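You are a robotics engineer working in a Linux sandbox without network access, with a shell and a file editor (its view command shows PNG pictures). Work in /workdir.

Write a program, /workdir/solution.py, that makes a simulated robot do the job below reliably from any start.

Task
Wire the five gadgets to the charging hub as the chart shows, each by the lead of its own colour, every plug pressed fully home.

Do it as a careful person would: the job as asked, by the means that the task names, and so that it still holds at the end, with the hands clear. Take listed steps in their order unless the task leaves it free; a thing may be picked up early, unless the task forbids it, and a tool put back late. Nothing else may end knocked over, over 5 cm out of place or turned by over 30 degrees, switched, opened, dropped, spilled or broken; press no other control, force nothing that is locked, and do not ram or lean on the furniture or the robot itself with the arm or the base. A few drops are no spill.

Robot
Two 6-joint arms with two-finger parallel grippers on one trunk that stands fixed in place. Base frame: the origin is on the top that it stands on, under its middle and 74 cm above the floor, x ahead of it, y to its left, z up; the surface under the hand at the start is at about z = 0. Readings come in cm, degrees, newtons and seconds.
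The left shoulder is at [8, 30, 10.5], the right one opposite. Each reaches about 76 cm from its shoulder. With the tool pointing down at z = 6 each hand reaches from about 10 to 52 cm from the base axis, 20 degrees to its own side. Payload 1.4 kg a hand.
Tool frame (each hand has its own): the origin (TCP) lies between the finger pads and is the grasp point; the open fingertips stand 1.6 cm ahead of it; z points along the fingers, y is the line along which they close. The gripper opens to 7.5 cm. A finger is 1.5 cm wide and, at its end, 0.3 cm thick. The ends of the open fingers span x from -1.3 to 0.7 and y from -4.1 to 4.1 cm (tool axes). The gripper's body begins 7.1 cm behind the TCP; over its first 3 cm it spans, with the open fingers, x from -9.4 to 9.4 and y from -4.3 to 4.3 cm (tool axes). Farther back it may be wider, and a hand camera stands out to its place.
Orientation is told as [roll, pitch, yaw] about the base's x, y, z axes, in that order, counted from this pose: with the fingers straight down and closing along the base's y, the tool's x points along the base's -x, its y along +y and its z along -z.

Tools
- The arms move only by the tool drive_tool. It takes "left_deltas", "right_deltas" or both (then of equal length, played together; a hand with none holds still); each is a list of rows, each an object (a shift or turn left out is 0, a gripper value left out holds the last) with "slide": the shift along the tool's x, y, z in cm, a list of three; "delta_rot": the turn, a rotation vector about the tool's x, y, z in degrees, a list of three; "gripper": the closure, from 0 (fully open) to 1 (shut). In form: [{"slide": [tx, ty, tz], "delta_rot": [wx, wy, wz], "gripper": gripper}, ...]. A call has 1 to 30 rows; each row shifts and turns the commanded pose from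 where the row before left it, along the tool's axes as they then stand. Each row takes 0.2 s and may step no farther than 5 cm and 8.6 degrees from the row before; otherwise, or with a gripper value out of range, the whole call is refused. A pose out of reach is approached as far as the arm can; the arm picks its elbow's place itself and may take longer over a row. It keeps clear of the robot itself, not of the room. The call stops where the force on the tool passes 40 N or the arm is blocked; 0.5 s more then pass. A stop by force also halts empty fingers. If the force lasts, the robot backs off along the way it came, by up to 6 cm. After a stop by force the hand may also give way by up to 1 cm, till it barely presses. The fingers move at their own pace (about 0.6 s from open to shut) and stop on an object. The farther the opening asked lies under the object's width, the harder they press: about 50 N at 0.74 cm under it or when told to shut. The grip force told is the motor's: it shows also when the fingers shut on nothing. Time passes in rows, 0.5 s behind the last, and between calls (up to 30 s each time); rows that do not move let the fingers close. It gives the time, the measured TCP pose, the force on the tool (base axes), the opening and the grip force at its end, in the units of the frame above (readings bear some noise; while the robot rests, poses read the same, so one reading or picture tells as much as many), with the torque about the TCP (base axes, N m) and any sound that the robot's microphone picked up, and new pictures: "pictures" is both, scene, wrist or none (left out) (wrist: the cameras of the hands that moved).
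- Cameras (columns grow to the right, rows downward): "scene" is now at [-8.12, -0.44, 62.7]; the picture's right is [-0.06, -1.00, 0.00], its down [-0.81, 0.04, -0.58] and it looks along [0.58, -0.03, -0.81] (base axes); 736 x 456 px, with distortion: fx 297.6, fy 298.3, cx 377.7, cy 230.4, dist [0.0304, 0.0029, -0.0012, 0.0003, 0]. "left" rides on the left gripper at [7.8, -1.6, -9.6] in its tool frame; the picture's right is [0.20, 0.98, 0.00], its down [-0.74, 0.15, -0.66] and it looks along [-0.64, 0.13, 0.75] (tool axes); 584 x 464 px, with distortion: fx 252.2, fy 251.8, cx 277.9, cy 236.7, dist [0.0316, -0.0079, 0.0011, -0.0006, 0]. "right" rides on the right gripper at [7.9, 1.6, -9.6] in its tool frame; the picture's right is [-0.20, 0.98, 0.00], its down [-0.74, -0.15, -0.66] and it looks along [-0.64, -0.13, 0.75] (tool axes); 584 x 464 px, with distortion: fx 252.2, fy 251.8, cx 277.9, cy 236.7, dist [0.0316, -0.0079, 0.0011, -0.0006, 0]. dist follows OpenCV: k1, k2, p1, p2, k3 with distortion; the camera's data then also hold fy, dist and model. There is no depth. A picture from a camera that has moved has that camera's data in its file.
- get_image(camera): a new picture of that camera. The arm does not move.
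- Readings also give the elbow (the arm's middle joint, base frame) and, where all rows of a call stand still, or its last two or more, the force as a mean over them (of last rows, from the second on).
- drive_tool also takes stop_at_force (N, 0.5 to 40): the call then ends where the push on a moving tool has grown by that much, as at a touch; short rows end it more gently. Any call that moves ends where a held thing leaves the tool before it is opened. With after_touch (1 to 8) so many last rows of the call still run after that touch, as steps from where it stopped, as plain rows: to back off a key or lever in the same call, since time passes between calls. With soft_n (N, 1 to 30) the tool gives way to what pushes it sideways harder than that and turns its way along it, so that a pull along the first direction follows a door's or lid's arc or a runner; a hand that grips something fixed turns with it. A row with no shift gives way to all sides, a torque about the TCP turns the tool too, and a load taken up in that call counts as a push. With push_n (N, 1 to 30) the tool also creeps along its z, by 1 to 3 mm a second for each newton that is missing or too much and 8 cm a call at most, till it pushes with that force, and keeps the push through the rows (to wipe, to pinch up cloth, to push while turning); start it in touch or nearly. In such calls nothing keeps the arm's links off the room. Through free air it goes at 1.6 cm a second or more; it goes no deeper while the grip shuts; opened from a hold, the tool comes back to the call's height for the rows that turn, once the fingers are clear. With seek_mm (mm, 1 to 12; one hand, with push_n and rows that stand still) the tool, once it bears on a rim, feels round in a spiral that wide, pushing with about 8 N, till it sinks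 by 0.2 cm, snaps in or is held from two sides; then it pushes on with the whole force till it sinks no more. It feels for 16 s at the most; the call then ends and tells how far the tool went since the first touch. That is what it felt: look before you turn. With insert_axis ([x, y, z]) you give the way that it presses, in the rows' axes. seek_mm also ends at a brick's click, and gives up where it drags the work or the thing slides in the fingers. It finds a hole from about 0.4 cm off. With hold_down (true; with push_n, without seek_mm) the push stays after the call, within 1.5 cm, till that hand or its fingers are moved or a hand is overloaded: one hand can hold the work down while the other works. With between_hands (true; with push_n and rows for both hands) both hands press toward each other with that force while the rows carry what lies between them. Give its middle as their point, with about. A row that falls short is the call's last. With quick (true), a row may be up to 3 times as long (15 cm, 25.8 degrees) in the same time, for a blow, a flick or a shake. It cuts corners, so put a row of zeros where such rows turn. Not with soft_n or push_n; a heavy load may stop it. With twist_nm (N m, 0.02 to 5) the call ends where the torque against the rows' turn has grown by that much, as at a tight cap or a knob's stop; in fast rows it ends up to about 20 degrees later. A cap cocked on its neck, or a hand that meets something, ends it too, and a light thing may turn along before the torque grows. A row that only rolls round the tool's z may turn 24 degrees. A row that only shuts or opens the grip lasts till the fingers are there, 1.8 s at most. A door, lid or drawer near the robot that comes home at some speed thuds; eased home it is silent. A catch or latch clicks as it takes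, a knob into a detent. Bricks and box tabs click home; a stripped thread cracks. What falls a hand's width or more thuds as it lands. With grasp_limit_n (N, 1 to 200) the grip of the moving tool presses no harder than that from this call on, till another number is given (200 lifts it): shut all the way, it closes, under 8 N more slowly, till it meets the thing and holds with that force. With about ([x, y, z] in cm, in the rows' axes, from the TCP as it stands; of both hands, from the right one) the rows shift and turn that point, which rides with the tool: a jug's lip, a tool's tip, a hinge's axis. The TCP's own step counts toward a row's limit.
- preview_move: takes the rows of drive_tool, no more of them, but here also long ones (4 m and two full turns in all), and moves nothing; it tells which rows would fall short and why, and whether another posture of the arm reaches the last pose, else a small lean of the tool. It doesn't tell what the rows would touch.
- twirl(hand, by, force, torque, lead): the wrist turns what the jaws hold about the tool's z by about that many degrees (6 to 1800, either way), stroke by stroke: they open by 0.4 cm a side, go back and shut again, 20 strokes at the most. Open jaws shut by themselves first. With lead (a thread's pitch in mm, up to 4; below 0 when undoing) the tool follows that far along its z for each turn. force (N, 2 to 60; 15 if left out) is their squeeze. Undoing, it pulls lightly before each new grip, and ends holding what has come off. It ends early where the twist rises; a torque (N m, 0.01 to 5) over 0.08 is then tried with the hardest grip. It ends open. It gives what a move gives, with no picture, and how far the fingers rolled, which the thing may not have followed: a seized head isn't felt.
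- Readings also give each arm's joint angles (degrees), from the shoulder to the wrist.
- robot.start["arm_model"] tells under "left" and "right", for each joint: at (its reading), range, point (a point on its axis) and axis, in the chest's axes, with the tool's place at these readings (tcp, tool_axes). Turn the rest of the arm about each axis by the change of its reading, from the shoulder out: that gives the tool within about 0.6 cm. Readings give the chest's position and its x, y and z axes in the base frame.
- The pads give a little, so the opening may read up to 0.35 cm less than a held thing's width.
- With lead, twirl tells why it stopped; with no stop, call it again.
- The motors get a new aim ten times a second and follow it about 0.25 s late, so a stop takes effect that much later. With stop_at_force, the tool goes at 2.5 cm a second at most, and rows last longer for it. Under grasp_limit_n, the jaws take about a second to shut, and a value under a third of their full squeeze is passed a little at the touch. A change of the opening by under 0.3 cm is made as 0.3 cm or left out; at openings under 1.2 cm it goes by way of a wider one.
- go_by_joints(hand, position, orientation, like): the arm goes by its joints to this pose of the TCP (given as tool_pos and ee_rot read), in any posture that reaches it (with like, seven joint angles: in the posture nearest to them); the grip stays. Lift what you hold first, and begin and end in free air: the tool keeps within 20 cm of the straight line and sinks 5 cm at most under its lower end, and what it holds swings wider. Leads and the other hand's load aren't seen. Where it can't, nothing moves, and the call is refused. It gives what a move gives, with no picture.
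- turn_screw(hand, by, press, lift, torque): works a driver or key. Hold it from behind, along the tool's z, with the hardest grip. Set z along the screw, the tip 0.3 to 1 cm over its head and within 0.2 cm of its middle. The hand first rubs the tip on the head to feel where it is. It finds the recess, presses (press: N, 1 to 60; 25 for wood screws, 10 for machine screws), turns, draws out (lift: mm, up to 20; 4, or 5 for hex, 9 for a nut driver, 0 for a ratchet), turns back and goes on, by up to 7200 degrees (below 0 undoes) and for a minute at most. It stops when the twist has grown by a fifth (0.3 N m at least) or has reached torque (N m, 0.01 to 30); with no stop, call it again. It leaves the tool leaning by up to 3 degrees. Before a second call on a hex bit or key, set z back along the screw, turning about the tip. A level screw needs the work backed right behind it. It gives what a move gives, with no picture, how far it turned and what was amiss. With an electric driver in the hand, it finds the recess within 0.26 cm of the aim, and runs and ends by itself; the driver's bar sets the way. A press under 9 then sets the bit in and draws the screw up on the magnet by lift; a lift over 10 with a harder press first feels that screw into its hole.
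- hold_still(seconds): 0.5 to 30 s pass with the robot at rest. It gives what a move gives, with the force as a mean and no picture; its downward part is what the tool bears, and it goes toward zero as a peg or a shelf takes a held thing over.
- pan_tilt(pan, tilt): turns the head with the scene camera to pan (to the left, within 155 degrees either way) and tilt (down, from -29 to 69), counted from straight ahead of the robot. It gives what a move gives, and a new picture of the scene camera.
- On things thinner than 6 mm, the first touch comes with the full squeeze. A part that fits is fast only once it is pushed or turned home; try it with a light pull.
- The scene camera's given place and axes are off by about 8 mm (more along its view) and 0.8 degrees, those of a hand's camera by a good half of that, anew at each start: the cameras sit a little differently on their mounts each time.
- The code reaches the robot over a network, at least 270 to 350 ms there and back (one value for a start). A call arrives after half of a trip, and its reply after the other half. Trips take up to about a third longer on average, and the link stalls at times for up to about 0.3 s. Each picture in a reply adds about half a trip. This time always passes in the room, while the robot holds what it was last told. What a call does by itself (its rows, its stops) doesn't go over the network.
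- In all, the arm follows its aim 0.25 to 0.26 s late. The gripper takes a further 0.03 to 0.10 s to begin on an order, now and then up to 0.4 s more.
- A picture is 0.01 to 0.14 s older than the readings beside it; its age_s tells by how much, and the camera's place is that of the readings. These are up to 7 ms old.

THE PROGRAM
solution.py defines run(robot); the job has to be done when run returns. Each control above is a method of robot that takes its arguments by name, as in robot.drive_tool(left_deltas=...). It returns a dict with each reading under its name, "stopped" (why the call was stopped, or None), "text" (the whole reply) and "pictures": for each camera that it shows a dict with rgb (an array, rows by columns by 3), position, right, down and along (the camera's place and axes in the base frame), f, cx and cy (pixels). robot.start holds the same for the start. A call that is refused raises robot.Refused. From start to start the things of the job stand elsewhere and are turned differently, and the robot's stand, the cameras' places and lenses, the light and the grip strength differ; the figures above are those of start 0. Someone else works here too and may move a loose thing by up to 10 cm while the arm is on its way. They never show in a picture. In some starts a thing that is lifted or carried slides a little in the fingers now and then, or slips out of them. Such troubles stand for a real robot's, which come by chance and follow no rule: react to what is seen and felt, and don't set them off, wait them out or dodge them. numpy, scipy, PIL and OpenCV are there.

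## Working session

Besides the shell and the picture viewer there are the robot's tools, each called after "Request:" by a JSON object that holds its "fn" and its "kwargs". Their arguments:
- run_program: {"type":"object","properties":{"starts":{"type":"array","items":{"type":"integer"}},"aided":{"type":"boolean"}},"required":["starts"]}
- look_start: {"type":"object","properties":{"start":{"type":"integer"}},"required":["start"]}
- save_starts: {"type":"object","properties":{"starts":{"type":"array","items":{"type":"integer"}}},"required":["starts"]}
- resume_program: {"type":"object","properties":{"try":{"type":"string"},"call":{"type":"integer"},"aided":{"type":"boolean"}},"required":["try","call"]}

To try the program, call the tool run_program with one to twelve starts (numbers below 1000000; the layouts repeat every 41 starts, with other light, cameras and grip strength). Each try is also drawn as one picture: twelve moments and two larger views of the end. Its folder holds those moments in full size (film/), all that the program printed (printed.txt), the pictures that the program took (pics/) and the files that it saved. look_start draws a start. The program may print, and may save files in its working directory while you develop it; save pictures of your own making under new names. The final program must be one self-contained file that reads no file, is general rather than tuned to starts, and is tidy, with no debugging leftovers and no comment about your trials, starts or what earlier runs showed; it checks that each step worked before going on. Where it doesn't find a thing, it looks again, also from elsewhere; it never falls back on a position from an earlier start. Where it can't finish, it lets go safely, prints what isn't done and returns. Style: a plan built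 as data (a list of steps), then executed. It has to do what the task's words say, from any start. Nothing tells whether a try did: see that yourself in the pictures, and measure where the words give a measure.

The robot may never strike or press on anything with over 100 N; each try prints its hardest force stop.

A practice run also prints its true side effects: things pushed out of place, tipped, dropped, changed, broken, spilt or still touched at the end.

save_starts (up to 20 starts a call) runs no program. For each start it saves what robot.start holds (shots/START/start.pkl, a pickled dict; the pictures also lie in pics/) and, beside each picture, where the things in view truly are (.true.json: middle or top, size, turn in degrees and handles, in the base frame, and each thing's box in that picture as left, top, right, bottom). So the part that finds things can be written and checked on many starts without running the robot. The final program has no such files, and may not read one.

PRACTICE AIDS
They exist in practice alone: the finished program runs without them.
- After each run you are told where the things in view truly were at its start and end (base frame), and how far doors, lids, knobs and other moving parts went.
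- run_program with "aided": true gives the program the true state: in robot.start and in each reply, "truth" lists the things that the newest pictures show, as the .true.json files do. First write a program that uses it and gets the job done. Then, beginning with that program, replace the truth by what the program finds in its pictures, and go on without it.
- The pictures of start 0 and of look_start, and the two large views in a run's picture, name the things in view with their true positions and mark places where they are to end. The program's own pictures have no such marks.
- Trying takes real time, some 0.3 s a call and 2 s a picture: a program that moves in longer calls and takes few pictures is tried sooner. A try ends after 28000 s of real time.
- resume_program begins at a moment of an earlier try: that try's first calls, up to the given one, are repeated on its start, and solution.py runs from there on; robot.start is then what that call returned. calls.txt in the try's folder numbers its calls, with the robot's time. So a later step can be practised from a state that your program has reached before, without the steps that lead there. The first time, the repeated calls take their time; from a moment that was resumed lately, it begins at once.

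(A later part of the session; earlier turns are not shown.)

```bash
cd /workdir && cat parts/p9_run.py parts/p8b*.py
```

```text
# ---------------------------------------------------------------- the plan

@dataclass(frozen=True)
class Step:
    title: str
    action: object
    arguments: tuple = ()


PREPARATION = [Step("fold the arms out of the way", Station.fold_arms),
               Step("find the hub", Station.find_hub),
               Step("read the chart", Station.read_chart),
               Step("calibrate the arms", Station.calibrate),
               Step("find the gadgets and the leads", survey_plugs)]
TIDYING = [Step("draw the leads off the gadgets", free_leads),
           Step("plug in the leads that arch over a gadget", connect_arched),
           Step("stand the gadgets against the rail", stand_gadgets)]
CLOSING = [Step("check that every plug is home", check_plugs),
           Step("take the hands clear", survey_plugs)]
ROUNDS = 3
TRIES = 4


def wiring_plan(station):
    """The plugging steps that are still to do: first for a lead that is begun, then for those nearest to the sockets.

    The gadget's plug lies on the sockets' side of its hairpin.  Taking it first opens the hairpin; the other would flip it over.
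    """
    def rank(colour):
        return not is_begun(station, colour), -max((pose[0] for pose in station.loose[colour].values()), default=0)

    return [Step(f"plug the {colour} lead into {target}", connect, (colour, end)) for colour in sorted(GADGETS, key=rank)
            for end, target in (("gadget", f"the {GADGETS[colour].name}"), ("hub", f"port {station.ports[colour]}"))
            if (colour, end) not in station.plugged]


def works(station, step):
    """Runs a step.  After trouble the hands let go and it is tried again."""
    for _ in range(TRIES):
        try:
            note("STEP", step.title)  #DEV
            step.action(station, *step.arguments)
            return True
        except Trouble as trouble:
            print(f"Could not {step.title}: {trouble}.")
            note("TROUBLE", trouble)  #DEV
            station.let_go()
    return False


def wire(station):
    """Runs the wiring plan, which is put in order anew after every step, and again for what is left.  Gives what stays undone."""
    for _ in range(ROUNDS):
        put_off = []
        for step in TIDYING:
            works(station, step)
        while plan := [step for step in wiring_plan(station) if step not in put_off]:
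            if works(station, plan[0]):
                put_off = [step for step in put_off if step.arguments[0] != plan[0].arguments[0]]
            else:
                put_off.append(plan[0])
        undone = [step for step in CLOSING if not works(station, step)] + wiring_plan(station)
        if not undone:
            break
    return undone


def run(robot):
    station = Station(robot)
    if all(works(station, step) for step in PREPARATION):
        undone = [step.title for step in wire(station)]
    else:
        undone = ["wire the gadgets"]
    print("Not done: " + "; ".join(undone) if undone else "All five gadgets are wired to the hub.")


# ---------------------------------------------------------------- plugging in

FIRM_TILT = 55  # a flatter hand presses harder for the same load on the wrist
FEEL = 2.5
WRIST_LAG = 27.0  # the robot takes an arm for blocked when a joint lags much more than this
SEARCH = ((0, 0), (0, 0), (0, -0.3), (0, 0.3), (0.3, 0), (-0.3, 0), (0, -0.6), (0, 0.6), (0, 0))


class Fitting:
    """A plug in the hand before its socket."""

    def __init__(self, station, arm, colour, end):
        self.station, self.arm, self.colour = station, arm, colour
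        self.shape = plug_shape(colour, end)
        self.body, self.pose, self.socket = station.socket(colour, end)
        self.heading = self.pose[2]
        self.held = held_as_planned(self.shape, tilt_of(arm.pose[1]))
        self.bias = np.zeros(2)  # by how much the tip comes to rest beside its aim
        self.snaps_before = station.snaps

    @property
    def plug(self):
        position, axes = self.arm.pose
        return position + axes @ self.held[0], axes @ self.held[1]

    @property
    def tip(self):
        """Where the metal tip is from the socket's mouth: inward, to the left and up."""
        place, axes = self.plug
        return (place + self.shape.tip * axes[:, 0] - self.socket) @ rz(self.heading)

    @property
    def snapped(self):
        return self.station.snaps > self.snaps_before

    @property
    def gives_way(self):
        """Whether the tip has gone deeper than the socket is, so that the gadget must be sliding."""
        return self.tip[0] > self.shape.tip + 1.2

    @property
    def lookout(self):
        return self.tool(self.shape.tip - STAND_OFF, (0, LOOK_RISE))

    def tool(self, depth, offset=(0, 0)):
        return facing(self.socket, self.heading, self.held, self.shape.tip - depth, *offset)

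    def command(self, depth, offset, force):
        """The joint command that puts the tip there and pushes straight inward with this force."""
        q = self.arm.model.joints(*self.tool(depth, offset - self.bias))
        if q is None:
            raise Trouble(f"the {self.arm.hand} arm cannot reach the socket")
        return q + self.arm.middle_lead + self.arm.model.lead_for_force(q, force * along(self.heading), self.held[0])

    def check_grip(self):
        if abs(self.arm.opening + 0.1 - self.shape.width) > 0.25:
            raise Trouble(f"the {self.colour} plug has slipped")

    def see_plug(self):
        self.check_grip()
        view, _ = self.arm.look()
        place, fit = find_held(view, colour_shares(view, self.socket - [10, 0, 0], 12), self.colour, self.shape, self.plug)
        if fit > 0.35:
            position, axes = self.arm.pose
            self.held = (place - position) @ axes, self.held[1]

    def see_socket(self, within):
        """Corrects the socket's place by the lettering round it; False if that is not seen so near its supposed place."""
        view, hidden = self.arm.look()
        place, axes = self.plug
        plugs = [place + block(-3.6, 0, self.shape.width, -0.6, 0.6) @ axes.T, *plugs_in(self.station)]
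        shift, fit = find_face(view, hidden | covered(view, plugs, 1), self.body, self.pose)
        note("face", shift, round(float(fit), 2), self.tip)  #DEV
        if fit < 0.45 or np.hypot(*shift[1:]) > within:
            return False
        self.pose, self.socket = self.pose + shift * [1, 1, 0], self.socket + shift * [1, 1, 0]
        self.socket[2] = SOCKET_HEIGHT + shift[2]
        return True

    def touch(self):
        """Sets the tip on the face just above the socket, which tells how deep the plug sits in the fingers."""
        self.arm.move(*self.tool(-1.5), step=1.5, look=True)
        self.see_socket(0.5)
        self.arm.move(*self.tool(-0.4, (0, 0.45)), step=0.8)
        self.arm.drive([self.command(0, np.array([0, 0.45]), FEEL)], step=0.5)
        for _ in range(3):
            if self.arm.exerted(along(self.heading), self.held[0]) > 0.6 * FEEL:
                break
            self.arm.drive([self.command(self.tip[0] + 0.2, np.array([0, 0.45]), FEEL)], step=0.5)
        self.arm.drive([self.command(self.tip[0], np.array([0, 0.55]), FEEL)], step=0.5, look=True)
        self.see_socket(0.4)
        note("touch", self.tip, self.arm.force)  #DEV
        if abs(self.tip[0]) > 1.3:
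            raise Trouble(f"the {self.colour} plug does not meet the {self.body.name} where it should")
        self.held = self.held[0] - self.tip[0] * self.held[1][:, 0], self.held[1]

    def find_mouth(self):
        """Rubs the tip over the face in shrinking circles till it sinks in or no longer follows the circles' centre."""
        last_aim, last_tip = np.zeros(2), np.full(2, np.inf)
        for centre in np.array(SEARCH, float):
            circles = [centre + radius * along(60 * k)[:2] for k, radius in enumerate(np.linspace(0.9, 0.25, 24))]
            self.arm.drive([self.command(0, offset, FEEL) for offset in (*circles, centre)], step=0)
            note("spiral", centre, self.bias, self.tip, self.arm.force)  #DEV
            caught = distance(centre - self.bias, last_aim) > 0.25 and distance(self.tip[1:], last_tip) < 0.08
            if self.tip[0] > 0.1 or caught:
                return
            last_aim, last_tip = centre - self.bias, self.tip[1:]
            self.bias += 0.8 * (self.tip[1:] - centre)

    def press(self):
        """Presses harder and harder, with a wiggle against jamming, till the plug snaps home."""
        per_newton = abs(self.arm.model.lead_for_force(self.arm.q, along(self.heading), self.held[0])).max()
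        hardest = min((WRIST_LAG - 1) / per_newton, 28)
        centre, last = 0.5 * self.tip[1:], FEEL
        for force in (11, 17, hardest, hardest):
            depth = self.tip[0] + 0.02 * (force - last) + 0.1
            self.arm.drive([self.command(depth, centre + 0.5 * along(60 * k)[:2], min(last + 1.5 * k, force))
                            for k in range(12)] + [self.command(depth, centre, force)], step=0)
            note("press", round(force, 1), self.tip, self.arm.force, self.snapped)  #DEV
            last = force
            if self.snapped or self.gives_way:
                break
        self.arm.drive([self.command(self.tip[0] - 0.025 * last, centre, FEEL)], step=2.0)
        note("eased", self.tip, self.arm.force)  #DEV

    def regrip(self):
        """Takes a plug that sticks in its socket anew, with a flatter hand and more of the fingers on it."""
        depth, offset = self.tip[0], self.tip[1:]
        self.arm.drive([self.command(depth, offset + self.bias, 0)], opening=self.shape.width + 0.8, still=2)
        axes = aim(0, FIRM_TILT)
        self.held = (np.array([1.75, 0, 0.9]) + axes @ FINGER_HEEL) @ axes, axes.T
        self.arm.settle(*self.tool(depth, offset), within=0.12, step=1.0)
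        self.arm.grip(0)
        self.check_grip()

    def withdraw(self):
        self.arm.drive([self.command(0, self.tip[1:], -12 if self.tip[0] > 0.2 else 0), self.command(-2, np.zeros(2), 0)], step=1.5)
        self.arm.move(*self.tool(-STAND_OFF), step=1.5)

    def release(self):
        self.arm.drive([self.command(self.tip[0], self.tip[1:] + self.bias, 0)], opening=self.shape.width + 1.2, still=3)
        position, axes = self.arm.pose
        lifted = position + 3 * UP - 0.5 * along(self.heading), axes
        self.arm.follow(self.arm.straight(lifted) + self.arm.straight((position + 7 * UP - 4 * along(self.heading), axes), lifted),
                        step=1.5)


def insert(station, arm, colour, end):
    fitting = Fitting(station, arm, colour, end)
    carry_plug(station, arm, fitting.lookout)
    if not fitting.see_socket(1.4):
        raise Trouble(f"the {fitting.body.name} is no longer where it was")
    arm.move(*viewpoint(arm, fitting.socket, fitting.heading, fitting.held), step=2.0, look=True)
    fitting.see_plug()
    with contextlib.suppress(Trouble):
        fitting.touch()
        fitting.find_mouth()
        fitting.press()
        if not (fitting.snapped or fitting.gives_way) and fitting.tip[0] > 0.2:
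            fitting.regrip()
            fitting.press()
    if not fitting.snapped:
        fitting.withdraw()
        raise Trouble(f"the {colour} plug does not go into the {fitting.body.name}")
    station.plugged.append((colour, end))
    fitting.release()


def press_again(station, colour, end):
    """Takes a plug in its socket once more and presses it.  Gives False if it is not there."""
    station.survey()
    for arm in arms_for_socket(station, colour, end)[:1]:
        fitting = Fitting(station, arm, colour, end)
        arm.travel(arm.model.joints(*fitting.lookout), station.room(), opening=fitting.shape.width + 1.2, look=True)
        fitting.see_socket(1.4)
        for rise in (2.5, 0):
            arm.settle(*fitting.tool(fitting.shape.tip - 0.4, (0, rise)), within=0.12, step=1.5)
        arm.grip(0)
        note("AGAIN", colour, end, arm.opening)  #DEV
        there = arm.opening > 0.8
        if there:
            with contextlib.suppress(Trouble):
                fitting.press()
        fitting.release()
        return there
    return True


def make_handy(station, colour, end, pose):
    """Shifts a plug toward where it can be taken from behind, by the gentlest means at hand.  Gives False if there is none."""
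    if pose is None or was_missed(station, colour, pose):
        return tug(station, colour, end)
    return (relay(station, colour, end, pose, (0, 9, -9))
            or abs(pose[2]) > 100 and relay(station, colour, end, pose, (0, 9, -9), part_way=True)
            or tug(station, colour, end) or relay(station, colour, end, pose, (17, -17)))


def make_ready(station, colour, end):
    """Looks round and, if this socket is out of place or out of reach, stands its gadget or all of them against the rail."""
    survey_plugs(station)
    for colours in ([colour], GADGETS):
        moved = end == "gadget" and not stands_at(station, colour, slots(station)[colour], 1.5)
        if moved or not arms_for_socket(station, colour, end):
            with contextlib.suppress(Trouble):
                stand_gadgets(station, colours)
            station.let_go()
            survey_plugs(station)


def connect(station, colour, end):
    """Plugs one end of a lead into its socket; if need be, the plug is first laid where it can be taken from behind."""
    lay_outs = 0 if is_begun(station, colour) or is_arched(station, colour) else 2
    for _ in range(6):
        make_ready(station, colour, end)
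        pose, arms = station.loose[colour].get(end), arms_for_socket(station, colour, end)
        if not arms:
            raise Trouble(f"no arm gets at the {end}'s socket for the {colour} lead")
        arms = [arm for arm in arms if pose is not None and can_take(arm, pose, plug_hold(), station.room(floor=-5), 4)]
        handy = arms and not was_missed(station, colour, pose)
        if pose is not None and lay_outs: note("STATE", colour, pose, bool(handy), round(float(crowding(station, colour, pose, BY_HANDLE, 2.0)), 2), would_kink(station, colour, end, pose), is_crossed(station, colour), station.loose[colour].get(other_end(end)))  #DEV
        if lay_outs and not (handy and lies_well(station, colour, end)) and lay_out(station, colour, end):
            lay_outs -= 1
            continue
        if not handy and make_handy(station, colour, end, pose):
            continue
        if not arms:
            raise Trouble(f"no hand can get at the {colour} plug for the {end}")
        note("TAKE", colour, end, pose, arms[0].hand)  #DEV
        if take_plug(station, arms[0], colour, end, pose, plug_hold()):
            return insert(station, arms[0], colour, end)
        station.on_top = None
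        plan = plan_relay(station, colour, end, pose, [(arms[0], plug_hold())], stretch=True)
        if lay_outs or not plan:
            station.misses.append((colour, pose))
            station.let_go()
        else:
            note("STRETCH", plan[3])  #DEV
            lay_down(station, colour, end, *plan)
    raise Trouble(f"the {colour} plug does not lie as it should")


def connect_arched(station):
    """Plugs in the leads that arch over a gadget as they lie.  Once it is down, the arch would roll the plug onto its edge."""
    for colour in GADGETS:
        if not is_begun(station, colour) and is_arched(station, colour):
            stand_gadgets(station, [colour])
            connect(station, colour, "gadget")


def check_plugs(station):
    """Every plug that goes home snaps and every one that comes loose pops: as many as were plugged in must be home."""
    for plug in station.plugged[::-1]:
        if station.snaps - station.pops < len(station.plugged) and not press_again(station, *plug):
            station.plugged.remove(plug)
    if station.snaps - station.pops < len(station.plugged):
        raise Trouble("a plug was heard to come loose and has not snapped back")
```

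```bash
cd /workdir && sed -n 1,330p parts/p8a_leads.py
```

```text
# ---------------------------------------------------------------- seeing the leads

ENDS = ("hub", "gadget")
CROWDED = 0.35


def other_end(end):
    return ENDS[end == ENDS[0]]


def plug_shape(colour, end):
    return PLUGS["wide" if end == "hub" else GADGETS[colour].socket]


def plugs_in(station):
    return [station.socket(*plug)[2] + block(-4.0, 0, 2.0, -0.7, 0.7) for plug in station.plugged]


def fixed_solids(station, colour=None):
    """The hub, the gadgets and the plugs that are in.  Feet before which a plug of this colour shows are left out."""
    things = [("white", HUB, station.hub), *((name, GADGETS[name], pose) for name, pose in station.gadgets.items())]
    return [np.maximum(body_hull(body, pose), [-np.inf, -np.inf, 1.6 if colour and name in unlike(colour) else 0])
            for name, body, pose in things] + plugs_in(station)


def free_plugs(station, colour, scene):
    """The poses of a lead's loose plugs in a head view, by their ends."""
    view, hidden, shares = scene
    ends = [end for end in ENDS if (colour, end) not in station.plugged]
    if not ends:
        return {}
    found = find_plugs(view, shares, colour, plug_shape(colour, ends[-1]), hidden | covered(view, fixed_solids(station, colour), 1),
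                       (0, rail_x(station.hub)), (station.hub[1] - 52, station.wall), 0.2, 5)
    note("  plugs", colour, [(s.pose.round(1).tolist(), round(float(s.quality), 2), round(float(s.breadth), 2)) for s in found])  #DEV
    found = [sighting for sighting in found if sighting.quality > 0.35][:len(ends)]
    if station.second_look and station.second_look[0] == colour:
        _, seemed, closer = station.second_look
        found = [replace(s, pose=closer) if distance(s.middle, seemed) < 1.3 else s for s in found]
    found.sort(key=lambda sighting: -sighting.breadth)
    if len(found) < len(ends):
        ends = ends[::-1] if found and found[0].breadth < 1.5 else ends
    if colour in station.identified:
        known_end, place = station.identified[colour]
        if any(distance(sighting.pose, place) < 1.5 and end != known_end for sighting, end in zip(found, ends)):
            ends = ends[::-1]
    return {end: sighting.pose for end, sighting in zip(ends, found)}


def unlike(colour):
    """The colours that cannot be taken for this one: the rim of a blue thing on wood looks white."""
    return set(TINTS) - ({"blue", "white"} if colour in ("blue", "white") else {colour})


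def clutter(station, colour, poses, wider=1.0):
    """How much of other things, or of the robot, shows round a plug of this colour at each of these poses."""
    view, hidden, shares = station.scene
    things = np.max([hidden.astype(np.float32), *(shares[name + " cord"] for name in TINTS if name != colour)], 0)
    beside = np.array([(x - BY_HANDLE, y, 0.3) for x in np.arange(-2.2 * wider, 2.3 * wider, 0.55)
                       for y in np.arange(-1.8 * wider, 1.9 * wider, 0.45)])
    return ramp(view.sample(np.array([placed(beside, pose) for pose in poses]), things, outside=1).max(-1), 0.3, 0.7)


def crowding(station, colour, pose, back, breadth):
    """How much lies where the fingers would come down to take a plug or a cord this far behind a pose."""
    view, _, shares = station.scene
    things = covered(view, fixed_solids(station), 1)
    tips = covered(view, [placed(block(0, 1, 0.8, 0.3, 0.7), place) for name in GADGETS if name != colour
                          for place in station.loose[name].values()])

    def most(colours, ys):
        grid = plane_grid(placed(np.array([-back, 0, 0.3]), pose), along(pose[2]), along(pose[2] + 90),
                          np.linspace(-1.0, 0.8, 7), np.r_[ys, -ys])
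        return np.sort(view.sample(grid, np.max([tips, *(shares[name] for name in colours)], 0) * ~things), None)[-2]

    return max(0.6 * most([name + " cord" for name in unlike(colour)], np.linspace(0, breadth / 2 + 0.7, 6)),
               most(TINTS, breadth / 2 + np.array([0.65, 0.85])))


def cord_map(station, colour):
    """How plainly each pixel of the head view shows this cord; where something may hide it, it counts a little."""
    view, hidden, shares = station.scene
    crossed = np.max([shares[name + " cord"] for name in unlike(colour)], 0)
    cord = np.maximum(shares[colour + " cord"], 0.3 * crossed)
    cord[hidden | covered(view, fixed_solids(station, colour), 1)] = 0.3
    cord[covered(view, [placed(block(-2.7, 1, 2.0, 0, 1), pose) for pose in station.loose[colour].values()])] = 0
    return cord


def trace_cord(view, cord, length, starts, finish=None):
    """The likeliest course of a cord from one of these poses, toward its other end if that is known.

    Gives a pose for every cm of its length, and whether the cord shows there.
    """
    turns = np.arange(-36, 37, 9)
    courses, scores = np.array([[[*start, 1.0]] for start in starts]), np.zeros(len(starts))
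    for left in range(length)[::-1]:
        last = courses[:, -1, None]
        angles = np.radians(last[..., 2] + turns / 2)
        places = last[..., :2] + np.stack([np.cos(angles), np.sin(angles)], -1)
        shown = view.sample(np.dstack([places, np.full(angles.shape, 0.2)]), cord)
        retraced = (abs(places[:, :, None] - courses[:, None, :-4, :2]).max(-1) < 0.6).any(-1)
        steps = np.dstack([places, last[..., 2] + turns, shown]).reshape(-1, 4)
        totals = (scores[:, None] + ramp(shown, 0.1, 0.7) * (1 - 0.8 * retraced) - 0.3 * (turns / 36) ** 2).ravel()
        ranks = totals if finish is None else totals - np.maximum(np.hypot(*(steps[:, :2] - finish[:2]).T) - left - 2, 0)
        order = np.argsort(-ranks)
        firsts = np.unique(np.round(steps[order, :3] / [0.4, 0.4, 15]), axis=0, return_index=True)[1]
        keep = order[np.sort(firsts)[:250]]
        courses, scores = np.concatenate([courses[keep // len(turns)], steps[keep, None]], 1), totals[keep]
    return courses[0, :, :3], courses[0, :, 3] > 0.35


def cord_end(station, colour, end):
    """The pose at which the cord seems to leave a plug, lying or plugged in, or None if the plug does not show."""
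    if (colour, end) in station.plugged:
        _, pose, socket = station.socket(colour, end)
        view = station.scene[0]
        return np.r_[view.on_level(view.project(socket - 3.6 * along(pose[2])), 0.2)[0, :2], pose[2] + 180]
    pose = station.loose[colour].get(end)
    return None if pose is None else pose - 3.2 * along(pose[2]) + [0, 0, 180]


def trace_lead(station, colour, end="gadget"):
    """The course of a lead from this end to the other, and where it shows.  Without a plug, any stretch of it will do."""
    view, cord, length = station.scene[0], cord_map(station, colour), GADGETS[colour].cord
    start, finish = (cord_end(station, colour, name) for name in (end, other_end(end)))
    if start is not None:
        return trace_cord(view, cord, length, [start], finish)
    if finish is None:
        grid = plane_grid(0.2 * UP, along(0), along(90), np.arange(4, station.hub[0] - 5, 0.25),
                          np.arange(station.hub[1] - 42, station.wall - 2, 0.25))
        above = view.sample(grid, cord)
        thin = cv2.blur(above, (5, 5)) - cv2.blur(above, (21, 21))
        seed = grid.reshape(-1, 3)[thin.argmax(), :2]
        course, shown = trace_cord(view, cord, length, [(*seed, heading) for heading in range(0, 360, 15)])
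        finish = course[np.cumsum(shown - 0.5).argmax()] + [0, 0, 180]
    course, shown = trace_cord(view, cord, length, [finish])
    return course[::-1] + [0, 0, 180], shown[::-1]


def is_draped(station, colour):
    """Whether a good part of a lead lies on or behind the hub or the gadgets."""
    view, course = station.scene[0], trace_lead(station, colour)[0]
    behind = view.sample(course[None] * [1, 1, 0], covered(view, fixed_solids(station)).astype(np.float32))
    return behind.sum() > 9


def is_arched(station, colour):
    """Whether a lead arches over the router.  Only on that white top can a cord be made out."""
    view = station.scene[0]
    top = view.rgb[covered(view, [placed(top_of(GADGETS["white"].solids[0]) * [0.85, 0.85, 1], station.gadgets["white"])])]
    if colour == "white" or not len(top):
        return False
    tinged = tint_share(top / (np.median(top, 0) + 1), np.divide(TINTS[colour], TINTS["white"])) > 0.2
    if tinged.any(): note("arched", colour, tinged.sum())  #DEV
    return tinged.sum() > 8 and is_draped(station, colour)


def is_crossed(station, colour):
    """Whether another lead lies over or under this one."""
    def line(name):
        plugs = [pose - back * along(pose[2]) for pose in station.loose[name].values() for back in (0, 1, 2)]
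        return np.vstack([trace_lead(station, name)[0], *plugs])[:, :2]

    others = np.vstack([line(name) for name in GADGETS if name != colour])
    return np.linalg.norm(line(colour)[:, None] - others, axis=2).min() < 0.75


def survey_plugs(station):
    station.survey()
    station.loose = {colour: free_plugs(station, colour, station.scene) for colour in GADGETS}


# ---------------------------------------------------------------- taking plugs and cords

PLUG_TILT = 42
HOVER = 6.5
CARRY = 3.5
STAND_OFF = 6.5
LOOK_RISE = 5.5  # from this far above its socket, the face shows below the fingers
BY_HANDLE = 1.35  # how far behind the front of its handle a plug is taken
CORD_OPENING = 2.0
CORD_TILTS = (0, 20, PLUG_TILT)  # upright fingers have most of their pads on a cord


def plug_hold(heading=0, tilt=PLUG_TILT, lean=0, back=BY_HANDLE):
    """The tool's pose in a lying plug's frame, with the fingertips on the table on either side of it."""
    axes = rx(lean) @ aim(heading, tilt)
    return -back * along(0) - 0.75 * along(heading) + 0.012 * abs(lean) * UP - axes @ FINGER_HEEL, axes


def facing(socket, heading, held, gap, across=0.0, rise=0.0):
    """The tool's pose that holds the front of a plug's handle this far before a socket."""
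    axes = rz(heading) @ held[1].T
    return socket + rz(heading) @ [-gap, across, rise] - axes @ held[0], axes


def held_as_planned(shape, tilt=PLUG_TILT):
    place, axes = plug_hold(0, tilt)
    return (shape.height / 2 * UP - place) @ axes, axes.T


def viewpoint(arm, socket, heading, held):
    """A pose before a socket with the plug's nose down, so that the hand's camera sees it against the table."""
    far = ramp(distance(socket, arm_base(arm.hand)), 54, 59)
    position, axes = facing(socket, heading, (held[0], held[1] @ ry(-18)), STAND_OFF, 0, 0.5)
    return position + 4 * far * along(bearing(arm_base(arm.hand) - socket)), axes


def can_take(arm, pose, hold, room, slack=0):
    return arm.reaches([tool_at(pose + [0, 0, twist], hold, rise) for twist in {-slack, slack} for rise in (0, HOVER)],
                       room, 0.2, 3.0)


def arms_for_socket(station, colour, end):
    _, pose, socket = station.socket(colour, end)
    held = held_as_planned(plug_shape(colour, end))
    poses = [facing(socket, pose[2], held, gap, 0, rise) for gap, rise in ((0.5, 0), (STAND_OFF, 0), (STAND_OFF, LOOK_RISE))]
    return [arm for arm in sorted(station.arms, key=lambda arm: distance(arm_base(arm.hand), socket))
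            if arm.reaches(poses + [viewpoint(arm, socket, pose[2], held)], station.room(), -0.3, 2.0)]


def look_closely(station, arm, colour, shape, pose):
    """Checks with the hand's camera that a plug still lies there, and gives its pose more exactly."""
    view, hidden = arm.look()
    middle = placed(np.array([-BY_HANDLE, 0, 0]), pose)
    shares = colour_shares(view, middle, 14)
    found = find_plugs(view, shares, colour, shape, hidden | covered(view, fixed_solids(station, colour)),
                       (middle[0] - 4.5, middle[0] + 4.5), (middle[1] - 4.5, middle[1] + 4.5), 0.1, 3)
    note("close look", pose, [(np.round(s.pose - pose, 2).tolist(), round(float(s.quality), 2), round(float(s.breadth), 2)) for s in found])  #DEV
    twins = [place for place in station.loose[colour].values() if distance(place, pose) > 0.5]
    found = [sighting for sighting in found if sighting.quality > (0.3 if distance(sighting.middle, middle) < 1.5 else 0.7)
             and all(distance(sighting.pose, place) > 1.5 for place in twins)]
    for sighting in found:
        if distance(sighting.middle, middle) < 1.5 and abs(wrap(sighting.pose[2] - pose[2])) < 25:
            # The hand's slanting view is sure across its line of sight; along it, the head's steep one is better.
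            sight_line = along(bearing(middle - view.position))
            return sighting.pose - 0.75 * np.clip((sighting.pose - pose) @ sight_line, -0.8, 0.8) * sight_line
    if found and not station.second_look:
        station.second_look = colour, middle, min(found, key=lambda sighting: distance(sighting.middle, middle)).pose
        raise Trouble(f"the {colour} plug lies otherwise than it seemed")
    handle = covered(view, [placed(plug_solids(shape)[0], pose)]) & ~hidden
    note("  colour there", handle.sum(), shares[colour][handle].mean() if handle.any() else None)  #DEV
    if handle.sum() > 50 and shares[colour][handle].mean() < 0.2:
        raise Trouble(f"the {colour} plug is no longer where it was")
    return pose


def was_missed(station, colour, pose):
    return any(name == colour and distance(place, pose) < 0.8 for name, place in station.misses)


def pinch(arm, pose, hold, width):
    """Feels for the table with the fingertips on either side of something so wide and shuts them."""
    arm.settle(*tool_at(pose, hold, 1.6), within=0.12, step=2.0)
    if arm.pose[0][2] > tool_at(pose, hold, 2.4)[0][2]:
        raise Trouble("something holds the hand up")
    for depth in (0.35, 0.7, 1.05):
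        arm.move(*tool_at(pose, hold, -depth), push=(0 * UP, FINGER_HEEL), step=0.7)
        if arm.pose[0][2] > tool_at(pose, hold, 0.27 - depth)[0][2]:
            break
    if abs(hold[1][2, 1]) > 0.05:  # a leaning hand stands on one finger and has to sink as it closes
        arm.move(*tool_at(pose, hold, -depth - 0.25), push=(0 * UP, FINGER_HEEL), opening=width + 0.4, still=3)
    arm.station.second_look = None
    note("down", arm.pose[0] - tool_at(pose, hold)[0], arm.force)  #DEV
    arm.grip(0)
    note("width", arm.opening, width)  #DEV


def take_plug(station, arm, colour, end, pose, hold):
    """Looks at a lying plug from close by and grips it.  Gives False if it stands on edge between the fingers."""
    shape, other = plug_shape(colour, end), other_end(end)
    arm.travel(arm.model.joints(*tool_at(pose, hold, HOVER)), station.room(), opening=shape.width + 1.5, look=True)
    seen = look_closely(station, arm, colour, shape, pose)
    station.misses.append((colour, pose))
    pinch(arm, seen, hold, shape.width)
    misfit = {name: arm.opening + 0.1 - plug_shape(colour, name).width for name in ENDS}
    if abs(misfit[other]) < 0.12 and (colour, other) not in station.plugged:
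        station.misses.pop()
        station.identified[colour] = other, pose
        raise Trouble(f"this is the {colour} plug for the {other}")
    if arm.opening < 0.6 or misfit[end] > 0.2:
        raise Trouble(f"the fingers have not closed on the {colour} plug alone")
    station.misses.pop()
    return misfit[end] > -0.2


def look_at_cord(station, arm, colour, spot):
    """Where the hand's camera finds the cord that the head saw at this spot, and how high: one in the air seems farther off."""
    view, hidden = arm.look()
    cord = np.where(hidden, np.float32(0.3), ramp(colour_shares(view, spot, 14)[colour], 0.1, 0.6))
    seemed = np.r_[spot[:2], 0.2]
    toward_head = (station.scene[0].position - seemed) / station.scene[0].position[2]
    heights, asides, slants = np.array(list(itertools.product(np.arange(0, 6, 0.2), np.arange(-1, 1.05, 0.1), (0, 0.2, -0.2)))).T
    places = seemed + np.outer(heights, toward_head) + np.outer(asides, along(spot[2] + 90))
    ways = along(spot[2]) + np.outer(slants, along(spot[2] + 90))
    shown = view.sample(places[:, None] + np.linspace(-0.8, 0.8, 9)[:, None] * ways[:, None], cord).mean(1)
    best = np.argmax(shown - 0.05 * heights - 0.2 * abs(asides))
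    note("cord", places[best] - seemed, round(asides[best], 2), slants[best], round(float(shown[best]), 2), round(float(shown[30:33].max()), 2))  #DEV
    return np.r_[places[best, :2], spot[2]], heights[best]


def take_cord(station, arm, colour, spot, hold):
    arm.travel(arm.model.joints(*tool_at(spot, hold, HOVER)), station.room(), opening=CORD_OPENING, look=True)
    station.misses.append((colour, spot))
    seen, height = look_at_cord(station, arm, colour, spot)
    pinch(arm, seen, (hold[0] + (height > 2) * (height - 0.4) * UP, hold[1]), 0.4)
    if not 0.015 < arm.opening < 0.35:
        raise Trouble(f"the fingers have not closed on the {colour} cord alone")
    station.misses.pop()


def is_free(station, colour, spot):
    return crowding(station, colour, spot, 0, 0.6) < CROWDED and not was_missed(station, colour, spot)


def grips(station, pose, back, leans=(0,), tilts=(PLUG_TILT, 20, 0)):
    """The arms and holds with which a plug or a cord can be taken, the handiest first."""
    room = station.room(grow=0.4, floor=-5)
    for lean, tilt, heading, arm in itertools.product(leans, tilts, (0, 180), station.arms):
        hold = plug_hold(heading, tilt, lean, back)
        if can_take(arm, pose, hold, room, 3):
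            yield arm, hold


def set_down(arm, pose, hold, opening):
    arm.move(*tool_at(pose, hold, 0.2), step=1.0)
    arm.grip(opening)
    arm.move(*tool_at(pose, hold, HOVER), step=2.0)
```

```bash
cd /workdir && sed -n 330,630p parts/p8a_leads.py
```

```text
    arm.move(*tool_at(pose, hold, HOVER), step=2.0)


def carry_plug(station, arm, goal):
    position, axes = arm.pose
    lifted = position + max(CARRY + 1.7 - position[2], 0) * UP, axes
    path = arm.level_route(lifted, goal, station.room(), arm.opening, (0, 4))
    if path is None:
        raise Trouble(f"the {arm.hand} arm has no low way for the plug")
    arm.follow((arm.straight(lifted) or []) + path, step=2.5, look=True)


# ---------------------------------------------------------------- laying a whole lead out anew
# A lead is a springy hairpin.  Lifted by its bend it comes free of the others and hangs in its own shape.

# How far the bend has gone back and how high it is while a lead is laid, in lengths of the hairpin.
LAYING = ((0, 1.12), (0.35, 0.88), (0.7, 0.52), (0.92, 0.12), (1, 0.03))
HAIRPIN_GAP = 4.4


def riding(pose, frame, goals):
    """Where a pose gets to if it rides along with a frame that goes to these poses."""
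    x, y, _ = (pose - frame) @ rz(frame[2])
    cosine, sine = np.cos(np.radians(goals[..., 2])), np.sin(np.radians(goals[..., 2]))
    return goals + np.stack([x * cosine - y * sine, x * sine + y * cosine, 0 * sine + pose[2] - frame[2]], -1)


def hairpin(station, colour):
    """The free spots on a lead's bend, the poses of its plugs when it is at ease, and the frame between these."""
    course, shown = trace_lead(station, colour)
    plugs = station.loose[colour]
    turning = (course[6:, 2] - course[:-6, 2]) * shown[3:-3]
    off_middle = abs(np.arange(len(turning)) - len(turning) // 2) * len(plugs) / 2
    k = np.argmax(abs(turning) - 6 * off_middle ** 2)
    if abs(turning[k]) < 50:
        return [], None, None
    bend = np.r_[course[k + 3, :2], wrap(course[k + 3, 2] + 90 * np.sign(turning[k]))]
    if len(plugs) < 2 or abs(distance(*plugs.values()) - HAIRPIN_GAP) > 1.2 or abs(wrap(np.subtract(*plugs.values())[2])) > 25:
        plugs = {end: bend + rz(bend[2]) @ [GADGETS[colour].cord / 2 + 2, side * HAIRPIN_GAP / 2, 0] for end, side in zip(ENDS, (1, -1))}
    middle = np.mean(list(plugs.values()), 0)
    spots = [np.r_[course[n, :2], course[n - 1:n + 2, 2].mean()] for n in k + 3 + np.array([0, 1, -1, 2, -2]) if shown[n]]
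    return [spot for spot in spots if is_free(station, colour, spot)], plugs, np.r_[middle[:2], bearing(middle - bend)]


def way_to_socket(station, colour, end, poses):
    """How far forward, and how far outward from its other strand, a plug has to go from these poses to its socket."""
    x, y = (station.socket(colour, end)[2][:2] - [STAND_OFF, 0] - poses[..., :2]).T
    cosine, sine = np.cos(np.radians(poses[..., 2])), np.sin(np.radians(poses[..., 2]))
    return x * cosine + y * sine, (y * cosine - x * sine) * (1 if end == "hub" else -1)


def would_kink(station, colour, end, pose):
    """Whether the first plug of a lead would be pushed back along its own cord or drawn across the other strand."""
    forward, outward = way_to_socket(station, colour, end, pose)
    return outward < (7 if -forward > 0.45 * GADGETS[colour].cord else -5)


def lies_well(station, colour, end):
    """Whether a loose lead can be plugged in as it lies, with this end first."""
    plugs = station.loose[colour]
    if len(plugs) < len(ENDS) or any(crowding(station, colour, pose, BY_HANDLE, 2.0) > CROWDED for pose in plugs.values()):
        return False
    return station.on_top == colour or (any(grips(station, plugs[other_end(end)], BY_HANDLE))
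                                        and not would_kink(station, colour, end, plugs[end]) and not is_crossed(station, colour))


def hanging_path(arm, hold, stops):
    """The joint path of a hand that holds a cord, through stops (x, y, heading, height).  Up high it may lean outward."""
    path = []
    for a, b in zip(stops, stops[1:]):
        for stop in np.linspace(a, b, int(np.linalg.norm((b - a) / [2, 2, 6, 2])) + 2)[1:]:
            position, axes = tool_at(stop, hold, stop[3])
            spot = stop[[0, 1, 3]]
            leans = (turn(-lean * along(bearing(spot - arm_base(arm.hand)) + 90)) for lean in np.arange(0, min(6 + 3 * spot[2], 60), 3))
            joints = (arm.model.joints(spot + lean @ (position - spot), lean @ axes) for lean in leans)
            path.append(next((q for q in joints if q is not None), None))
            if path[-1] is None or len(path) > 1 and abs(path[-1] - path[-2]).max() > 30:
                return None
    return path


def lay_out_goals(station, colour, end, plugs, frame, spot):
    """Poses for a hairpin's frame with both plugs on bare table and the first one near its socket, the best first."""
    socket = station.socket(colour, end)[2]
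    goals = np.array(list(itertools.product(np.arange(station.hub[0] - 11, 16, -2.5), socket[1] + np.arange(-15, 31, 2.5),
                                            np.arange(-30, 121, 15))))
    first, second, bend = (riding(pose, frame, goals) for pose in (plugs[end], plugs[other_end(end)], spot))
    forward, outward = way_to_socket(station, colour, end, first)
    cost = (0.12 * np.hypot(forward, outward) + 0.15 * np.maximum(-forward, 0) + 0.5 * np.maximum(3 - 0.3 * forward - outward, 0)
            + 0.02 * abs(wrap(first[:, 2])) + 0.1 * np.maximum(station.hub[0] - 16 - goals[:, 0], 0)
            + 0.05 * np.hypot(*way_to_socket(station, colour, other_end(end), second))
            + 0.3 * np.maximum(station.hub[1] - 48 - bend[:, 1], 0) + 0.3 * np.maximum(13 - bend[:, 0], 0)
            + 4 * clutter(station, colour, bend))
    for poses in (first, second):
        cost += 6 * clutter(station, colour, poses) + 3 * clutter(station, colour, poses, 1.6)
    middles = np.c_[(goals[:, :2] + bend[:, :2]) / 2, np.zeros((len(goals), 2))]
    roomy = (Room.gaps(middles, [TRUNK, *ARM_BASES]).min(1) > 4) & (np.maximum(first, second)[:, 1] < station.wall - 6)
    order = [k for k in np.argsort(cost) if roomy[k]]
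    return zip(cost[order], goals[order], first[order], second[order], bend[order])


def plan_lay_out(station, colour, end):
    """The arm, the hold, the spot on the bend, the path and the bend's last pose for laying a lead out.  Or None."""
    spots, plugs, frame = hairpin(station, colour)
    room, height = station.room(floor=-5), LAYING[0][1] * (GADGETS[colour].cord / 2 + 2)
    takers = {name: arms_for_socket(station, colour, name) for name in ENDS}

    def takeable(name, pose):
        return any(can_take(arm, pose, plug_hold(), room, 12) for arm in takers[name])

    best, lowest = None, 28
    for tilt, (rank, spot) in itertools.product(CORD_TILTS, enumerate(spots)):
        handicap = 0.12 * tilt + 0.7 * rank
        lifts = [(arm, hold, hanging_path(arm, hold, [np.r_[spot, 0], np.r_[spot, height]]))
                 for arm, hold in (grips(station, spot, 0, tilts=(tilt,)) if handicap + 3 < lowest else ())]
        lifts = [(arm, hold, path) for arm, hold, path in lifts if arm.is_clear(path, room, 0.2, CORD_OPENING)]
        for cost, goal, first, second, bend in lay_out_goals(station, colour, end, plugs, frame, spot) if lifts else ():
            if handicap + cost > lowest:
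                break
            usable = [lift for lift in lifts if can_take(lift[0], bend, lift[1], room)]
            if not usable or not takeable(end, first):
                continue
            cost += handicap + 4 * (not takeable(other_end(end), second))
            bend[2] = spot[2] + wrap(bend[2] - spot[2])
            stroke = (distance(goal, bend) + 2.5) * along(goal[2])
            stops = [np.r_[spot, height], *(np.r_[bend + (1 - back) * stroke, rise * height / LAYING[0][1]] for back, rise in LAYING)]
            for arm, hold, lift in usable if cost < lowest else ():
                path = hanging_path(arm, hold, stops)
                if arm.is_clear(path, room, 0.2, CORD_OPENING):
                    best, lowest = (arm, hold, spot, lift + path, bend), cost
                    station.predicted = {end: first, other_end(end): second}, cost  #DEV
                    break
    return best


def lay_out(station, colour, end):
    """Lifts a lead by its bend and lays it on top of the others, with this end handy to its socket.  Gives False if no arm can."""
    plan = plan_lay_out(station, colour, end)
    if plan:
        arm, hold, spot, path, bend = plan
        note("LAY", colour, end, spot, arm.hand, round(float(tilt_of(hold[1]))), *station.predicted)  #DEV
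        take_cord(station, arm, colour, spot, hold)
        arm.follow(path, step=1.5)
        set_down(arm, bend, hold, CORD_OPENING)
        station.on_top = colour
    return bool(plan)


# ---------------------------------------------------------------- shifting one plug

TRAIL = 12.0  # a cord this far behind its plug hardly follows when the plug is shifted


def relay_goals(station, colour, end, pose, headings, stretch):
    """Poses at which a plug may be laid down, the best first: on the way to its socket, or with the cord drawn out.

    Each comes with the angle through which the trailing cord would like to turn the plug.
    """
    socket, other = station.socket(colour, end)[2], other_end(end)
    goals = np.array(list(itertools.product(np.arange(station.hub[0] - 12, 11, -3), pose[1] + np.arange(-36, 37, 3), headings)))
    drawn = goals - pose + TRAIL * along(pose[2])
    strains = wrap(bearing(drawn.T) - goals[:, 2])
    cost = (0.6 * np.hypot(*(goals - pose).T[:2]) + 0.4 * np.hypot(*(goals - socket).T[:2]) + 0.05 * abs(goals[:, 2])
            + 0.001 * strains ** 2 + 0.5 * np.maximum(TRAIL - np.hypot(*drawn.T[:2]), 0) + 30 * clutter(station, colour, goals))
    if (colour, other) in station.plugged:
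        away = goals - station.socket(colour, other)[2]
        spare = 0.9 * GADGETS[colour].cord - np.hypot(*away.T[:2])
        cost += 3 * np.maximum(-spare, 0) + 4 * np.maximum(spare + 7 - 0.9 * GADGETS[colour].cord, 0)
        cost += stretch * (2 * abs(spare) + 0.2 * abs(wrap(goals[:, 2] - bearing(away.T))))
    elif other in station.loose[colour]:
        cost += 4 * np.maximum(6 - np.hypot(*(goals - station.loose[colour][other]).T[:2]), 0)
    order = np.argsort(cost)[:1500]
    return zip(goals[order], strains[order])


def plan_relay(station, colour, end, pose, holds, stretch=False, part_way=False):
    """A way to lay a plug where an arm that reaches its socket can take it from behind, or just part of the way round.  Or None."""
    room, takers = station.room(floor=-5), arms_for_socket(station, colour, end)
    headings = pose[2] - np.sign(pose[2]) * np.array([55, 70, 85]) if part_way else np.arange(-105, 106, 15)
    for goal, strain in relay_goals(station, colour, end, pose, headings, stretch) if holds else ():
        behind = goal - 5 * along(goal[2])
        if part_way or any(can_take(arm, goal + [0, 0, 0.55 * strain], plug_hold(), room, 8 + 0.25 * abs(strain)) for arm in takers):
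            for arm, hold in holds:
                if can_take(arm, goal, hold, room) and can_take(arm, behind, hold, room):
                    if arm.level_route(tool_at(pose, hold, CARRY), tool_at(behind, hold, 2), room, 2.0, (0,)):
                        return arm, hold, behind, goal
    return None


def lay_down(station, colour, end, arm, hold, behind, goal):
    """Carries a gripped plug to its goal, coming from behind so that the lead lies straight."""
    carry_plug(station, arm, tool_at(behind, hold, 2))
    arm.move(*tool_at(goal, hold, 1.2), step=1.5)
    set_down(arm, goal, hold, plug_shape(colour, end).width + 1.8)


def relay(station, colour, end, pose, leans, part_way=False):
    """Lays a plug down anew, clear of other things and pointing toward the sockets.  Gives False if no arm can."""
    holds = list(itertools.islice(grips(station, pose, BY_HANDLE, leans), 8))
    plan = plan_relay(station, colour, end, pose, holds, part_way=part_way)
    if plan:
        note("RELAY", colour, end, pose, plan[3], plan[0].hand, plan[1][0], plan[1][1][:, 2])  #DEV
        take_plug(station, plan[0], colour, end, pose, plan[1])
        lay_down(station, colour, end, *plan)
    return bool(plan)


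def pulls(station, colour, end, pose, spot):
    """Shifts of a spot on the cord that would bring the plug at this pose into the open, the best first."""
    shifts = np.array([length * along(heading) for length in (6, 10, 14) for heading in range(0, 360, 20)])
    if (colour, other_end(end)) in station.plugged:
        anchor = station.socket(colour, other_end(end))[2]
        slack = max(0.95 * GADGETS[colour].cord - distance(spot, pose), distance(spot, anchor))
        shifts = shifts[np.hypot(*(spot + shifts - anchor).T[:2]) < slack]
    places = pose + shifts
    cost = (np.maximum(abs(places[:, 0] - station.hub[0] + 18) - 4, 0) + 0.25 * abs(places[:, 1] - station.socket(colour, end)[2][1])
            + 1.5 * np.maximum(shifts @ along(spot[2]) + 3, 0) + 10 * clutter(station, colour, places))
    return shifts[np.argsort(cost)][:8]


def draw_cord(station, colour, end, pose, spots):
    """Draws the part of a lead at this pose into the open by one of these spots on its cord.  Gives False if no arm can."""
    room = station.room(floor=-5)
    for spot in (spot for spot in spots if is_free(station, colour, spot)):
        holds = list(grips(station, spot, 0, tilts=CORD_TILTS))
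        for shift, (arm, hold) in itertools.product(pulls(station, colour, end, pose, spot) if holds else (), holds):
            path = arm.straight(tool_at(spot + shift, hold, 1.2), tool_at(spot, hold, 1.2))
            if arm.is_clear(path, room, 0.2, 1.0) and can_take(arm, spot + shift, hold, room):
                note("TUG", colour, end, pose, spot, shift, arm.hand, hold[1][:, 2])  #DEV
                take_cord(station, arm, colour, spot, hold)
                arm.follow(path, step=1.0)
                set_down(arm, spot + shift, hold, CORD_OPENING)
                return True
    return False


def tug(station, colour, end):
    """Draws a plug that cannot be seen or gripped into the open by its cord.  Gives False if no arm can."""
    course, shown = trace_lead(station, colour, end)
    course += [0, 0, 180]
    pose = station.loose[colour].get(end, course[0] + 3.2 * along(course[0, 2]))
    if (colour, other_end(end)) in station.plugged:  # a pull on that strand would drag what it is plugged into
        anchored = trace_lead(station, colour, other_end(end))[0][:len(course) // 3]
        shown &= np.linalg.norm(course[:, None, :2] - anchored[:, :2], axis=2).min(1) > 1.5
    return draw_cord(station, colour, end, pose, course[2:-5][shown[2:-5]][:20])


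def clear_way(station, boxes):
    """Draws a loose lead out of these boxes on the table.  Gives False if there is none that can be."""
    for colour in GADGETS:
        for end, pose in station.loose[colour].items():
            course, shown = trace_lead(station, colour, end)
            lead = np.vstack([pose, pose - 2 * along(pose[2]), course[shown] + [0, 0, 180]])
            gaps = Room.gaps(np.c_[lead[:, :2], np.zeros((len(lead), 2))], boxes).min(1)
            worst = np.argmax(gaps < 0.4)
            if gaps[worst] < 0.4 and draw_cord(station, colour, end, lead[worst], lead[max(worst, 4):][:20]):
                return True
    return False


def draw_off(station, colour):
    """Lifts a plug round the thing that its lead is caught on and lays the lead along the table.  Gives False if no arm can."""
    room = station.room(floor=-5)
    for end, pose in station.loose[colour].items():
        course = trace_lead(station, colour, end)[0]
        snag, far_end = course[course[:, 0].argmax()], course[-1]
        halfway, wide = (pose + far_end + 2 * snag) / 4, 8 * along(bearing(course[0] - far_end))
        side = np.sign(far_end[1] - snag[1])
        holds = list(grips(station, pose, BY_HANDLE))
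        for top, ahead, back, heading, (arm, hold) in itertools.product((42, 32), (14, 8, 20), (20, 24), (pose[2], 85 * side), holds):
            goal = np.array([station.hub[0] - back, far_end[1] + side * ahead, 85 * side])
            stops = [np.r_[pose, 0], np.r_[pose, 12]] + [
                np.r_[min(x, rail_x(station.hub)), y, heading, share * top]
                for (x, y, _), share in ((halfway + wide, 0.6), (snag, 0.72), (halfway - wide, 1))]
            if can_take(arm, goal, hold, room):
                path = hanging_path(arm, hold, [*stops, np.r_[goal - 16 * along(goal[2]), top], np.r_[goal, CARRY]])
                if arm.is_clear(path, room, 0.2, 2.0):
                    note("DRAW OFF", colour, end, pose, snag, far_end, goal, arm.hand, top, hold[1][:, 2])  #DEV
                    take_plug(station, arm, colour, end, pose, hold)
                    arm.follow(path, step=1.0)
                    set_down(arm, goal, hold, plug_shape(colour, end).width + 1.5)
                    return True
    return False


def is_begun(station, colour):
    return any((colour, end) in station.plugged for end in ENDS)


def free_leads(station):
    """Draws off the leads that are caught round the hub or a gadget."""
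    for colour in GADGETS:
        for _ in range(3):
            if is_begun(station, colour) or not is_draped(station, colour) or is_arched(station, colour) or not draw_off(station, colour):
                break
            survey_plugs(station)
```

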